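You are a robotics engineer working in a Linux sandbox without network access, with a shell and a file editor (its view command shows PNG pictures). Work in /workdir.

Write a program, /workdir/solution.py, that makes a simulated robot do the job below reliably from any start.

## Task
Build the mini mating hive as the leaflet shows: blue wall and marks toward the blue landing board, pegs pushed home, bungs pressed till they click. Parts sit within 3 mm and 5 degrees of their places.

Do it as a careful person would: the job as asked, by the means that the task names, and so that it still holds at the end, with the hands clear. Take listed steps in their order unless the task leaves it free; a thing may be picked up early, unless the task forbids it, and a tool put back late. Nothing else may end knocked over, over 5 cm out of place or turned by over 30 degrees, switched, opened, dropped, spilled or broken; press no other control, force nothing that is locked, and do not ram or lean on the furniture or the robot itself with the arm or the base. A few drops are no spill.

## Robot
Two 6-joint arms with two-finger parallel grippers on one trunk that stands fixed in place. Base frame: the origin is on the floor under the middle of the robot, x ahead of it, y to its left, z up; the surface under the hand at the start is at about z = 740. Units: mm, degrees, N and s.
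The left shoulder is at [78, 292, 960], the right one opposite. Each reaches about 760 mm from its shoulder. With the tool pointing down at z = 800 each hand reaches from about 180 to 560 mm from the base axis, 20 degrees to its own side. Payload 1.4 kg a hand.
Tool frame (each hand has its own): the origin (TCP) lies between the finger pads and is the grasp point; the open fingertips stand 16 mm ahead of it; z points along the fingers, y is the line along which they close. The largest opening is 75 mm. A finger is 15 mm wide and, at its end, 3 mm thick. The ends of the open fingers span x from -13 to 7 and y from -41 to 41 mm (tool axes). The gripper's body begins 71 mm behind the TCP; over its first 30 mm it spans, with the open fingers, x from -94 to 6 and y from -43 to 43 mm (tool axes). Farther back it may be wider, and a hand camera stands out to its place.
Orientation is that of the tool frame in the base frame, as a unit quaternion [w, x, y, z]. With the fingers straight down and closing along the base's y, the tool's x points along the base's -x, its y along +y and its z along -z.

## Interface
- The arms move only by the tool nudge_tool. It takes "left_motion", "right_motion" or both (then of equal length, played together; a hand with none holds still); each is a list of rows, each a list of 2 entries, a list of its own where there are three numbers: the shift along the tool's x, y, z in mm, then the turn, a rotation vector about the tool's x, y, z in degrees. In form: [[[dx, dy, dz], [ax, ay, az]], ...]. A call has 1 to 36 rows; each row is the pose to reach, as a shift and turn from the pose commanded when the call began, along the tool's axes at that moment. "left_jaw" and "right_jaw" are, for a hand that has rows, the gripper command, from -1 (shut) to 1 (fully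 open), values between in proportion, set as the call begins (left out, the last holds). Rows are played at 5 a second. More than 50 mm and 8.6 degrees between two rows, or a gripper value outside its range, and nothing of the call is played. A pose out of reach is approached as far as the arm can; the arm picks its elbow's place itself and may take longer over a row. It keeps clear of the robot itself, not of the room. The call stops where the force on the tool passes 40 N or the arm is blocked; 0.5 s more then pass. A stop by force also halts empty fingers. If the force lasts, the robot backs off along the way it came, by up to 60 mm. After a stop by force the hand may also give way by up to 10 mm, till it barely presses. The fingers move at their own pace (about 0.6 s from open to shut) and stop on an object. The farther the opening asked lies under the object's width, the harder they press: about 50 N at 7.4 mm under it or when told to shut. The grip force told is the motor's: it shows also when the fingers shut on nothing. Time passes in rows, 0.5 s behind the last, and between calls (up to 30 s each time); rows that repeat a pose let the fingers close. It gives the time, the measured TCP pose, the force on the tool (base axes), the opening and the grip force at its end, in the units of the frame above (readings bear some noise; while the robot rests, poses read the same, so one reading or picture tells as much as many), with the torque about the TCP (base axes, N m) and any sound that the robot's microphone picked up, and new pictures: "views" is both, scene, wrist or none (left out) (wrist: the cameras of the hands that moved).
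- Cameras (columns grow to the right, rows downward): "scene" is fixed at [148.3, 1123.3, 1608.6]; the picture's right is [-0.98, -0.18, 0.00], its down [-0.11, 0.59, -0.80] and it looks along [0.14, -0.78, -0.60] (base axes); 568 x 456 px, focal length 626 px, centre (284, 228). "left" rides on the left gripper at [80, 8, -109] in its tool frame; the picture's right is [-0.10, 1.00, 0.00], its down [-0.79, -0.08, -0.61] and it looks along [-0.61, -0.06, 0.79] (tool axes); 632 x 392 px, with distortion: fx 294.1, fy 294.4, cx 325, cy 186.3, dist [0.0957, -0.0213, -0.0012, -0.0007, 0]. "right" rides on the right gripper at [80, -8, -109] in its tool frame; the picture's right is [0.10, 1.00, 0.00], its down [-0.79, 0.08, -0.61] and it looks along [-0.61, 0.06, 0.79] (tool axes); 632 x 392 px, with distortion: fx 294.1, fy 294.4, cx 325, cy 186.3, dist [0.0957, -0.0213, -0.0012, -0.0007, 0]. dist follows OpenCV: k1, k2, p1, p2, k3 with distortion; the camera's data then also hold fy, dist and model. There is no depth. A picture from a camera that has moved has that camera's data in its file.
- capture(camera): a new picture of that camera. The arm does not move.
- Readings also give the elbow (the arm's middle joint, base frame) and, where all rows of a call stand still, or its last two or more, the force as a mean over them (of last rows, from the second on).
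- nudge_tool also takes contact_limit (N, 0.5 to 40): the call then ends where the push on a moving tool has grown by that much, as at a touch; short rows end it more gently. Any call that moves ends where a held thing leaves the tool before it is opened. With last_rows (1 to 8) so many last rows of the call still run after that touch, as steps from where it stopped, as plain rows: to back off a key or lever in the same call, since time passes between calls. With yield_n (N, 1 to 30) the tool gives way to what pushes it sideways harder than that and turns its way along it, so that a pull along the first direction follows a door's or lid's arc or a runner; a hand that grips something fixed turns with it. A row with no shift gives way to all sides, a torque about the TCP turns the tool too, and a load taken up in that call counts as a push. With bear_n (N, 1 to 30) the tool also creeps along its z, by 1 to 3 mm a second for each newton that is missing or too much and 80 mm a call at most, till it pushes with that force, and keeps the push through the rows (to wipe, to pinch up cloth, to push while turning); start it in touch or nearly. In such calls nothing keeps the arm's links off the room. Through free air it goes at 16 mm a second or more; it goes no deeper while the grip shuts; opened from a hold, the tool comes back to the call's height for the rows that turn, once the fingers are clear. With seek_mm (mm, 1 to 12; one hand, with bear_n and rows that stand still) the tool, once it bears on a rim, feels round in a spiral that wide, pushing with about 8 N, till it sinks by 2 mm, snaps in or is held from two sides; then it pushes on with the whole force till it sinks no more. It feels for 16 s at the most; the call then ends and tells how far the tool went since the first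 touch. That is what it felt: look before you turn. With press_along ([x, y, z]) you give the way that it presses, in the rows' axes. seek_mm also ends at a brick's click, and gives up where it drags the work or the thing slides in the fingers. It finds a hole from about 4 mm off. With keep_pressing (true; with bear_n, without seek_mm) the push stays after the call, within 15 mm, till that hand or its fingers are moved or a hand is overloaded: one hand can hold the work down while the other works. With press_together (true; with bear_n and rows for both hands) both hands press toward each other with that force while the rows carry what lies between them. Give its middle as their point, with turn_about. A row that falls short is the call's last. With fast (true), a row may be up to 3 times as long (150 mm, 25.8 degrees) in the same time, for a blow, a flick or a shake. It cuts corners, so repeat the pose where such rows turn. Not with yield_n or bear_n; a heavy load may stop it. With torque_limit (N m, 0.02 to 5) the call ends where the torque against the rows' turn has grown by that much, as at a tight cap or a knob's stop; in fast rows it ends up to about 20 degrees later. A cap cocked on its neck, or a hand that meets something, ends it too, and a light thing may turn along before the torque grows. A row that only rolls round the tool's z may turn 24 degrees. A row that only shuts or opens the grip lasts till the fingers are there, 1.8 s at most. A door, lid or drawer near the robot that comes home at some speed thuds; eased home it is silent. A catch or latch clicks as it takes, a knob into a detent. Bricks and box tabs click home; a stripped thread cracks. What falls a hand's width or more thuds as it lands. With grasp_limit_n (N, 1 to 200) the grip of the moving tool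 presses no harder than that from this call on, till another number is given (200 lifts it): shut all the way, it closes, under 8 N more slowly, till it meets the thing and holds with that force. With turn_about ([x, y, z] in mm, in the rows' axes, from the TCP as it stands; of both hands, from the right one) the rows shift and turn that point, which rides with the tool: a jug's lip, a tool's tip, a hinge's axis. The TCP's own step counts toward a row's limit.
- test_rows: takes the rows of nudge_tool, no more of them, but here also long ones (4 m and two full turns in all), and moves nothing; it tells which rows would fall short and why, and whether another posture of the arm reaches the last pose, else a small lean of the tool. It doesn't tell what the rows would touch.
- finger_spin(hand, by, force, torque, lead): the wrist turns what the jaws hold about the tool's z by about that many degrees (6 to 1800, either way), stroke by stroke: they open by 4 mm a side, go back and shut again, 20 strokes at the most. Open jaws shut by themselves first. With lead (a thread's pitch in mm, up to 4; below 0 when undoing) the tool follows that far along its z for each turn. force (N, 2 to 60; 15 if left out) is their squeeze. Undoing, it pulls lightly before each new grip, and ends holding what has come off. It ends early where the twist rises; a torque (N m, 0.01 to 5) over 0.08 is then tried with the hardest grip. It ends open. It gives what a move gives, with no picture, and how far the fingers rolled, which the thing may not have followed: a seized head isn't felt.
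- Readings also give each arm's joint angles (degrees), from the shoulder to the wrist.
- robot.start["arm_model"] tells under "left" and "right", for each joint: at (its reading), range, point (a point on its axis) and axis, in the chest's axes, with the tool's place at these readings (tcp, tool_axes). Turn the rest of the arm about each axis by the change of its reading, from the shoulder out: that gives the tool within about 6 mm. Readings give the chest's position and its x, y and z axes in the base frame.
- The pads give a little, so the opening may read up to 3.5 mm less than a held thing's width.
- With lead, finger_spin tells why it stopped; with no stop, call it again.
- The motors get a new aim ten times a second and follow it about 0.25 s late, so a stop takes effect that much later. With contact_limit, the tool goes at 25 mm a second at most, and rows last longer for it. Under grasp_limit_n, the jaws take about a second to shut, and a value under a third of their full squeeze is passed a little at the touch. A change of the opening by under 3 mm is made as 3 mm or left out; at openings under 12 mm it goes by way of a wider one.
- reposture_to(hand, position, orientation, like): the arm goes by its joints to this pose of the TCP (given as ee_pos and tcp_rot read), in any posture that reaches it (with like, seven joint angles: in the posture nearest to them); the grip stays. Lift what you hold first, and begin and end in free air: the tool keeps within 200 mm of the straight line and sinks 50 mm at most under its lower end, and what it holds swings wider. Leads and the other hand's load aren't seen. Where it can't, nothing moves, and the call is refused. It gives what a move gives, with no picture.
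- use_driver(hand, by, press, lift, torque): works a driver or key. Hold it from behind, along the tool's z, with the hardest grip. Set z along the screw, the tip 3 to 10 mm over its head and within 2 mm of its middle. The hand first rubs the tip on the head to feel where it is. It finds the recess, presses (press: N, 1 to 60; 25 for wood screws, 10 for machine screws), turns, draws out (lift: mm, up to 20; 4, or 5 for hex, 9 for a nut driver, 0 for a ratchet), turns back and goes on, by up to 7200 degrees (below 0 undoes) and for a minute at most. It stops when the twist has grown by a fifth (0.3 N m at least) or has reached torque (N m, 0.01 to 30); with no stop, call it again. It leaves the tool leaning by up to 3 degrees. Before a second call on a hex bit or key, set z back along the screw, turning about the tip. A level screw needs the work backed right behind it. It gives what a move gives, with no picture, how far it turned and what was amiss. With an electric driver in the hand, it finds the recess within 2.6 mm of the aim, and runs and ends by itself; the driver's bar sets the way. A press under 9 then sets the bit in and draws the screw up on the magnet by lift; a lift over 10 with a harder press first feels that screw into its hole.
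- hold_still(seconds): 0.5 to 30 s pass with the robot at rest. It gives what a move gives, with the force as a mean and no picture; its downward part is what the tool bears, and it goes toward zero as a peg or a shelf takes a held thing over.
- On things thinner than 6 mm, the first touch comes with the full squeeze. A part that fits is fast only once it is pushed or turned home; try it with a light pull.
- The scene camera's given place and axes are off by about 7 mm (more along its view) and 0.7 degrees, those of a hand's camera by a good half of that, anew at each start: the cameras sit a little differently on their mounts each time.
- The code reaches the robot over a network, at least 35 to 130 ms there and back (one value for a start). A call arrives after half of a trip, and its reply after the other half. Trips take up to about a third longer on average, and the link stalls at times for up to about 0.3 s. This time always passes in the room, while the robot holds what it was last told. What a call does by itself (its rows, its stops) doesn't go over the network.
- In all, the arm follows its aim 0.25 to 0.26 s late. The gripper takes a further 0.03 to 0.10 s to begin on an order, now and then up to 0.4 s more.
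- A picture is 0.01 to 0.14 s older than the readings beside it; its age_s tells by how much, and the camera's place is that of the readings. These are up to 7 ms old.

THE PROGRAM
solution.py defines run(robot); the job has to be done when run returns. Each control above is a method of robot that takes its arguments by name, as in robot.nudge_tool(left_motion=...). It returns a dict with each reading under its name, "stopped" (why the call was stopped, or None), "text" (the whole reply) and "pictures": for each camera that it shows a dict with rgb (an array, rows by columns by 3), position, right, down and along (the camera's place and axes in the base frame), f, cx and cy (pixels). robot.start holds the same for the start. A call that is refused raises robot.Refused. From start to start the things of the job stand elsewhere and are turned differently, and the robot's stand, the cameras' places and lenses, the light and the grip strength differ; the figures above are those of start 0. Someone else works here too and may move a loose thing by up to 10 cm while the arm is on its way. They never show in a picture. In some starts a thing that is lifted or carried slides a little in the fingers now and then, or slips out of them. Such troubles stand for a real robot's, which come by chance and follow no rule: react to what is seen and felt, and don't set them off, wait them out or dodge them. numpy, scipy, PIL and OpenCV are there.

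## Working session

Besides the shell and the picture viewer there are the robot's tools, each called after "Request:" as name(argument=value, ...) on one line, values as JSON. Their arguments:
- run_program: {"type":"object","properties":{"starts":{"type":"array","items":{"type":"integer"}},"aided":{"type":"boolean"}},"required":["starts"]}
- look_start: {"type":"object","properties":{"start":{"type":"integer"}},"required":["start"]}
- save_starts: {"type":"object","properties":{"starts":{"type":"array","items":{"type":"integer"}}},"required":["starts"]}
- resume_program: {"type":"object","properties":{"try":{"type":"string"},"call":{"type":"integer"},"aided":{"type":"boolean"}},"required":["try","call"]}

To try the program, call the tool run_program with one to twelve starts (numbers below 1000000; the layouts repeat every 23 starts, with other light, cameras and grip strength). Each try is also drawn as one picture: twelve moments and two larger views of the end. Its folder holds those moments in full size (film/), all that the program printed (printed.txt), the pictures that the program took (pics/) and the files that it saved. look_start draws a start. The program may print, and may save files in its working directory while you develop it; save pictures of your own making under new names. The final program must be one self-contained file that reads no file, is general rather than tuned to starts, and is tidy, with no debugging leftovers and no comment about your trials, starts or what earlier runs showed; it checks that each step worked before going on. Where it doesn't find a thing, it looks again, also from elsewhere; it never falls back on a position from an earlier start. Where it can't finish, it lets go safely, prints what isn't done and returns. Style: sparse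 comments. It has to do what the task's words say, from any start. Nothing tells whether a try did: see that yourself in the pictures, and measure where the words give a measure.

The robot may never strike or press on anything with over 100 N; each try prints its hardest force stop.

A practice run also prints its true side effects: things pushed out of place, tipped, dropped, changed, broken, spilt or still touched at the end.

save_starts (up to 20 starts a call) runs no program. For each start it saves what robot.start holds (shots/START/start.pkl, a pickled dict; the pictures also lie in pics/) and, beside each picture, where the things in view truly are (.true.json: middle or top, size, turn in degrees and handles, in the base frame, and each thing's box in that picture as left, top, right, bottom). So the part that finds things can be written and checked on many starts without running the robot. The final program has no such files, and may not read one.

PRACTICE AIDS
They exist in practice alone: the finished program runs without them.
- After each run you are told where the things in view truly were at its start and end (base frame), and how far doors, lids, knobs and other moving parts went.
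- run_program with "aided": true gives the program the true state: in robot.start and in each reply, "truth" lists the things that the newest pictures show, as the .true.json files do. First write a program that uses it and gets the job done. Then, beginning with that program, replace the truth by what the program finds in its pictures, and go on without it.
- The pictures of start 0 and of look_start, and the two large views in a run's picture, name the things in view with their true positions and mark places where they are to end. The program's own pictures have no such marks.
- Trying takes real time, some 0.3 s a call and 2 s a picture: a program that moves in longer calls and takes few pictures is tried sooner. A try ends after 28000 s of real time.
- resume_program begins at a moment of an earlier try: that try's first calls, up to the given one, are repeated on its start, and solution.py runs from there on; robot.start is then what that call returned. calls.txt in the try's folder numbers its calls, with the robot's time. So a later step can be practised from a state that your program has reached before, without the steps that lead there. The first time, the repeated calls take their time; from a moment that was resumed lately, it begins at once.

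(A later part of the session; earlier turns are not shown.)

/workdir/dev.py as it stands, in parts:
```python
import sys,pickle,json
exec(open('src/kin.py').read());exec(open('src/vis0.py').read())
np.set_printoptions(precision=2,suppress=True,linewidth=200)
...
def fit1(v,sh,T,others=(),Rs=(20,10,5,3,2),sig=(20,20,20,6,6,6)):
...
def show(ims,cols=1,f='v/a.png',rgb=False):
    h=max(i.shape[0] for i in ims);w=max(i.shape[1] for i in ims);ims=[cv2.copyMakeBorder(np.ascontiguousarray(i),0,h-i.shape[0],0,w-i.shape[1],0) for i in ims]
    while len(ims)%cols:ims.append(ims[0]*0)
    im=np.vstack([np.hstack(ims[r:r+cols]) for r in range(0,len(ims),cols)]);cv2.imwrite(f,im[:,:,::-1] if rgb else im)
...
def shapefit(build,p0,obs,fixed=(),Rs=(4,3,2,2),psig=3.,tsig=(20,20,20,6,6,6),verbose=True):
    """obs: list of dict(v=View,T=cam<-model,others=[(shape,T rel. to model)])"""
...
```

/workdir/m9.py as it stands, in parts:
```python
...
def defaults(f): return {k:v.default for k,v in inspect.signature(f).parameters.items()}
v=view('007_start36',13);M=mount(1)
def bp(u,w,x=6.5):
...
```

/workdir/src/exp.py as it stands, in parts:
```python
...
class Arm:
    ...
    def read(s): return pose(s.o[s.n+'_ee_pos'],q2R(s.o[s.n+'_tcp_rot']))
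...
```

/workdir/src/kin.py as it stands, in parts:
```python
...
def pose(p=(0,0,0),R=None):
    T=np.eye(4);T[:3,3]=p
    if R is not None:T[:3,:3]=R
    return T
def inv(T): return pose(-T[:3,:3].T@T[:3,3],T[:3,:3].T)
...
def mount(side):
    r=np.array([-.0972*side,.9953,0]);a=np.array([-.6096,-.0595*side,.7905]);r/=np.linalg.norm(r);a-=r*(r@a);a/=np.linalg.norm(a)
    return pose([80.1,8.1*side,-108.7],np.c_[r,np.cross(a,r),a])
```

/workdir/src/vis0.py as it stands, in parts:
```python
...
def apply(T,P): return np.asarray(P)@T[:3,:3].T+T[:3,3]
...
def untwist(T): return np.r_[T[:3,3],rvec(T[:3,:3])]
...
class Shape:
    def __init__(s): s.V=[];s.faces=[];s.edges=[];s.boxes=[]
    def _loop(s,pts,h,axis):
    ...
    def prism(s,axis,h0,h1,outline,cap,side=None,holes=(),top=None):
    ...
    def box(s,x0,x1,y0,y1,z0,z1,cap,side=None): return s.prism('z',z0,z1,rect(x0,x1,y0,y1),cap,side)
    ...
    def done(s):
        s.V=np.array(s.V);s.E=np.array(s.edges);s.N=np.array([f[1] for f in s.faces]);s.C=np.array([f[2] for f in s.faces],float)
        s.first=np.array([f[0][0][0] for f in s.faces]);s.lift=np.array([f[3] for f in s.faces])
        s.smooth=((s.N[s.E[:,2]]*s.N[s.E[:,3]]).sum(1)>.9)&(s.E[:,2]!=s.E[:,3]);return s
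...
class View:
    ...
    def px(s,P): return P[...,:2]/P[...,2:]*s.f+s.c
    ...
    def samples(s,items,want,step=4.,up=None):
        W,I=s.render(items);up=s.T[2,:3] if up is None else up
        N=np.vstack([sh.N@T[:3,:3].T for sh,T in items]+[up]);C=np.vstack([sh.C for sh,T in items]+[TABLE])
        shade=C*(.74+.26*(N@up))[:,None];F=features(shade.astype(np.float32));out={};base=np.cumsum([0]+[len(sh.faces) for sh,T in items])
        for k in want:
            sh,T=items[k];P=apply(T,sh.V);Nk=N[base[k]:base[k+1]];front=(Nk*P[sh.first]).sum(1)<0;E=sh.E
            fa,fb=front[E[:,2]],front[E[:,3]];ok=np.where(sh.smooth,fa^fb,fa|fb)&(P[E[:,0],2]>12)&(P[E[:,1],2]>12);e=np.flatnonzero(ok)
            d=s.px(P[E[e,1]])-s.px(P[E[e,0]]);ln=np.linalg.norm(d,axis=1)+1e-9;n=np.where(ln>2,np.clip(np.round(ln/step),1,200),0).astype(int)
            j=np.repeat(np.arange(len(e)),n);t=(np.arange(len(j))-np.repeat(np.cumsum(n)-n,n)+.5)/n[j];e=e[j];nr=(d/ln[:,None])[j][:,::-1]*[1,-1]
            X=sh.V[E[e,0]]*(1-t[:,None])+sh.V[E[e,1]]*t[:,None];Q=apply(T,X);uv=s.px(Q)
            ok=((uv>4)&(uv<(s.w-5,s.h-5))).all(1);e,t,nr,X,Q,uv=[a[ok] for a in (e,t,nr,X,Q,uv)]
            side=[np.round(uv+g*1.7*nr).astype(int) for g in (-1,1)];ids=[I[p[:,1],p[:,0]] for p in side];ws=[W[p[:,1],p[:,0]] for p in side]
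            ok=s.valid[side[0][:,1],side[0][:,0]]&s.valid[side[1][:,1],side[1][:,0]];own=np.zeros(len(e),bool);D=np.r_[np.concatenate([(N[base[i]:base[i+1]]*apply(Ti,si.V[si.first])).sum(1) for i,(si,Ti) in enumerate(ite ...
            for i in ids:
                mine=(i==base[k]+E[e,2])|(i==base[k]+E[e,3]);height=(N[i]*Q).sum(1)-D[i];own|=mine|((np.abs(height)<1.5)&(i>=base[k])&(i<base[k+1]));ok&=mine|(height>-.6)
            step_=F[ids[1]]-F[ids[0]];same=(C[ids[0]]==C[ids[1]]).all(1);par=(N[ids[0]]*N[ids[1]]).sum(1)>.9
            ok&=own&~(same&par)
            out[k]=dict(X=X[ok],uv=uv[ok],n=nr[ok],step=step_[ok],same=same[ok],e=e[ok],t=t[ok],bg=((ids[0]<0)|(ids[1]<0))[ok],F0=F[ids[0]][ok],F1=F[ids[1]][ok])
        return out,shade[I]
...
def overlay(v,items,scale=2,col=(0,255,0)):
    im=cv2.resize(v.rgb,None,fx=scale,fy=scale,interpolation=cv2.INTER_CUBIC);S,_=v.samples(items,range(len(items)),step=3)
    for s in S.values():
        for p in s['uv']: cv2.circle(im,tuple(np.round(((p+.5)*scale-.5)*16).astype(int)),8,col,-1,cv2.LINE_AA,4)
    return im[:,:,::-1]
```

View /workdir/v/a.png

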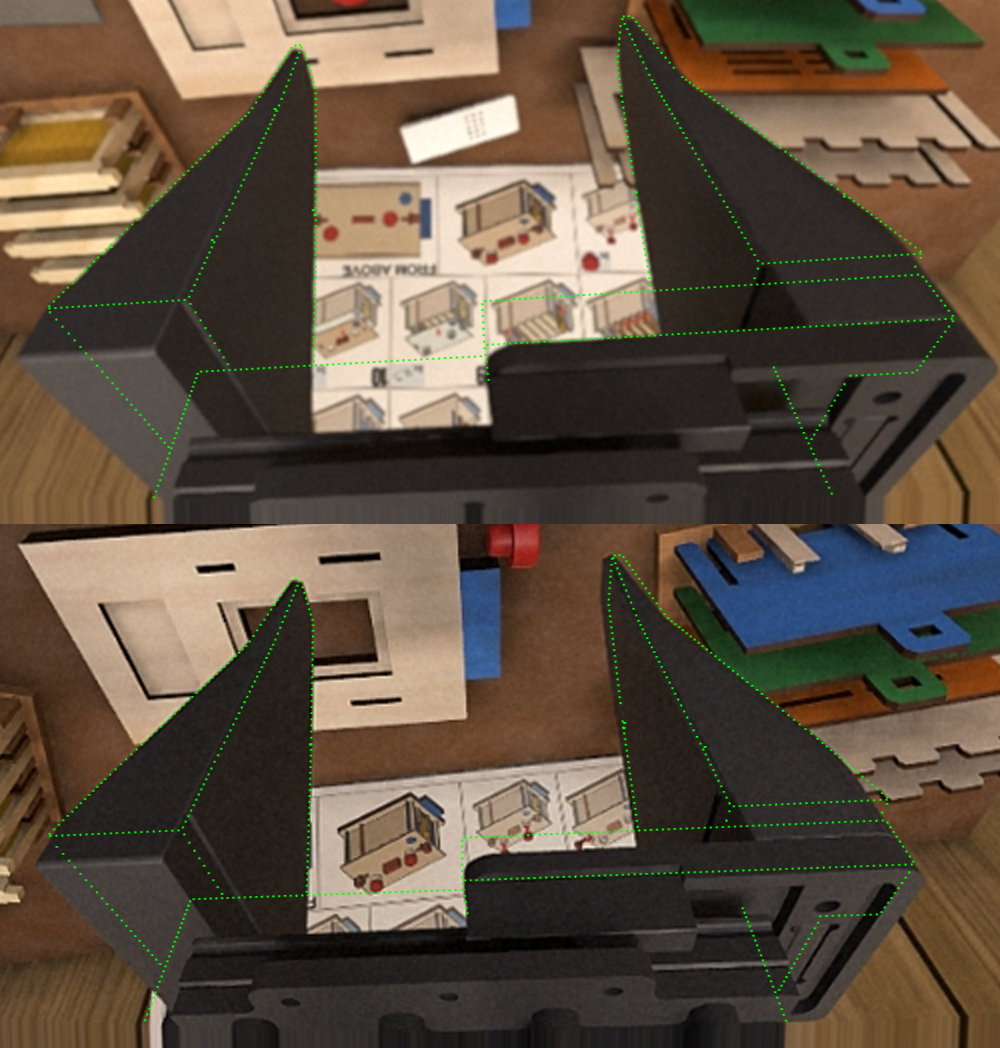

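```bash
cd /workdir; sed -i 's/M=mount(1)/M=mount(1)@twist(np.array([-2.7,.4,-5,0,0,0]))/' m9.py; python3 m9.py; python3 - <<'E'
s=open('src/vis0.py').read()
s=s.replace("ok&=own&~(same&par)","ok&=own&~(same&(par|sh.plain))").replace("s.boxes=[]","s.boxes=[];s.plain=False")
open('src/vis0.py','w').write(s)
E
cat > m10.py <<'E'
exec(open('dev.py').read())
import inspect
def defaults(f): return {k:v.default for k,v in inspect.signature(f).parameters.items()}
G=(45,43,44)
def grip(zt=16,t0=2,z1=-9.5,t1=5.8,z2=-46,t2=20.5,z3=-53.5,t3=23,z4=-61,t4=23,xf=6.5,b0=-7,b1=-27,b2=-58,b3=-80,b4=-88,zb=-66,zc=-71,yb=3,yo=59.5,xb=-3,zr=-68,yr=40,xr=-3,side=1):
    s=Shape();s.plain=True
    for g in(1,-1):
        S=[(zt,b0,0,t0),(z1,b1,0,t1),(z2,b2,2,t2),(z3,b3,2.5,t3),(z4,b4,2.5,t4)]
        R=lambda a:[(xf,g*(37.5+a[2])),(xf,g*(37.5+a[3])),(a[1],g*(37.5+a[3])),(a[1],g*(37.5+a[2]))]
        for a,b in zip(S,S[1:]):s.prism('z',b[0],a[0],R(b),G,top=R(a))
    s.box(xb,xf,*sorted((side*yb,side*yo)),zc,zb,G);s.box(-60,xf,*sorted((side*40,side*yo)),zc,z4,G)
    s.box(-85,xr,-yr,yr,-90,zr,G)
    return s.done()
def coarse(v,sh,T0):
    S=v.samples([(sh,T0)],[0],step=5,up=-T0[:3,2])[0][0];dark=(v.rgb.max(2)<75).astype(np.float32)*(np.ptp(v.rgb,axis=2)<20);dark=cv2.GaussianBlur(dark.astype(np.float32),(0,0),2)
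    g=np.arange(-12,12.1,1.5);D=np.stack(np.meshgrid(g,g,g),-1).reshape(-1,3);uv=v.px(apply(T0,S['X'])[None]+D[:,None]);n=S['n']*np.sign(S['step'][:,:1])
    f=lambda m:cv2.remap(dark,m[...,0].astype(np.float32),m[...,1].astype(np.float32),1)
    sc=(f(uv-3*n)-f(uv+3*n)).mean(1);return pose(D[sc.argmax()])@T0
if __name__=='__main__':
 for h,sd in(('left',1),('right',-1)):
  p=dict(defaults(grip),side=sd);V=[View(pickle.load(open(f'shots/{st}/start.pkl','rb'))['pictures'][h]) for st in range(40)]
  for rep in range(3):
    obs=[];sh=grip(**p)
    for v in V:
        T0=inv(mount(sd));T,f,s=fit1(v,sh,coarse(v,sh,T0),Rs=(6,4,3),sig=(4,4,4,.4,.4,.4));obs.append(dict(v=v,T=T,T0=T0,up=-T[:3,2]))
    p=shapefit(grip,p,obs,fixed=('side','xf','b3','b4','xr'),tsig=(4,4,4,.4,.4,.4),Rs=(6,4,3,2,2),verbose=rep==2)
  X=np.array([untwist(inv(mount(sd))@inv(o['T'])) for o in obs]);print(X.mean(0),X.std(0),X[[15,21,35,36]])
  if sd==1:show([overlay(o['v'],[(grip(**p),o['T'])])[260:,200:1200] for o in obs[:2]])
E
python3 m10.py
```

```text
(329, 154) [ 0.2  12.36] (315, 187) [ -6.1  -13.52] (345, 187) [  6.67 -15.12] (330, 197) [  0.24 -20.94] (259, 267) [-23.29 -53.57] (256, 290) [-22.69 -61.98] (395, 247) [ 21.24 -48.92] (405, 265) [ 22.93 -56.2 ] (407, 280) [ 22.38 -61.51] (417, 295) [ 24.06 -66.48] (417, 315) [ 22.66 -72.24] (322, 288) [ -2.69 -62.57] (339, 287) [  2.35 -62.55] (218, 297) [-33.97 -63.62] (215, 308) [-33.83 -67.13] 
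(254, 160) [-37.82  12.63] (406, 146) [38.3  13.82] (138, 294) [-60.34 -61.02] (198, 290) [-41.13 -60.82] (341, 297) [  2.8  -65.82] (556, 295) [ 60.09 -68.66] (551, 277) [ 62.   -63.18] 
(212, 331) [-37.37 -69.  ] [-40.88 -65.43] (487, 318) [ 44.2  -69.13] [ 47.33 -65.57] (205, 350) [-37.75 -74.49] [-41.28 -71.37] (498, 352) [ 43.11 -78.35] [ 46.16 -75.54] (243, 345) [-26.68 -73.57] [-29.31 -70.37] (425, 331) [ 25.84 -72.  ] [ 27.48 -68.68] zt=15.48(±0.6) t0=3.20 z1=-8.10(±0.6) t1=6.66 z2=-37.85(±0.6) t2=18.72 z3=-49.11(±0.6) t3=23.53 z4=-62.82(±0.5) t4=23.73 b0=-5.54(±0.2) b1=-23.46(±0.2) b2=-50.76(±0.2) zb=-63.39(±0.5) zc=-70.20(±0.5) yb=2.37 yo=61.18 xb=-7.42(±0.7) zr=-69.00(±0.5) yr=38.60
inl [0.88 0.85 0.8  0.77 0.81 0.88 0.75 0.84 0.83 0.89 0.88 0.75 0.79 0.81 0.86 0.85 0.81 0.74 0.82 0.86 0.75 0.87 0.86 0.87 0.87 0.71 0.79 0.79 0.87 0.73 0.82 0.87 0.78 0.86 0.82 0.77 0.8  0.85 0.81
 0.86]
[-0.57 -0.2  -0.35 -0.   -0.08 -0.  ] [2.43 2.4  4.03 0.28 0.15 0.22] [[-0.72 -1.58  2.06 -0.42 -0.02  0.3 ]
 [ 5.87 -1.89  4.09 -0.2   0.22  0.22]
 [-1.27  5.01 -1.73  0.07 -0.28 -0.04]
 [-2.63  0.78 -7.53  0.38 -0.29  0.19]]
zt=16.10(±0.6) t0=2.97 z1=-8.71(±0.6) t1=6.89 z2=-36.85(±0.5) t2=18.40 z3=-48.70(±0.6) t3=23.38 z4=-62.20(±0.5) t4=23.52 b0=-6.04(±0.2) b1=-24.70(±0.2) b2=-50.99(±0.2) zb=-62.59(±0.5) zc=-69.36(±0.5) yb=2.39 yo=60.98 xb=-5.79(±1.8) zr=-68.19(±0.5) yr=38.57
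inl [0.91 0.89 0.88 0.87 0.9  0.85 0.86 0.89 0.87 0.83 0.52 0.9  0.88 0.9  0.84 0.87 0.85 0.86 0.87 0.82 0.83 0.82 0.9  0.8  0.9  0.87 0.87 0.89 0.82 0.82 0.89 0.87 0.92 0.89 0.89 0.9  0.84 0.88 0.7
 0.79]
[-0.51 -0.21 -0.38  0.01  0.17  0.05] [2.12 2.15 4.69 0.2  0.2  0.19] [[-1.64  0.72 -2.55 -0.11 -0.04  0.01]
 [-2.    0.92 -9.48  0.3   0.08  0.1 ]
 [-0.06 -0.14  4.45 -0.25 -0.07 -0.18]
 [-1.74 -0.25 -5.49 -0.4   0.05  0.25]]
```

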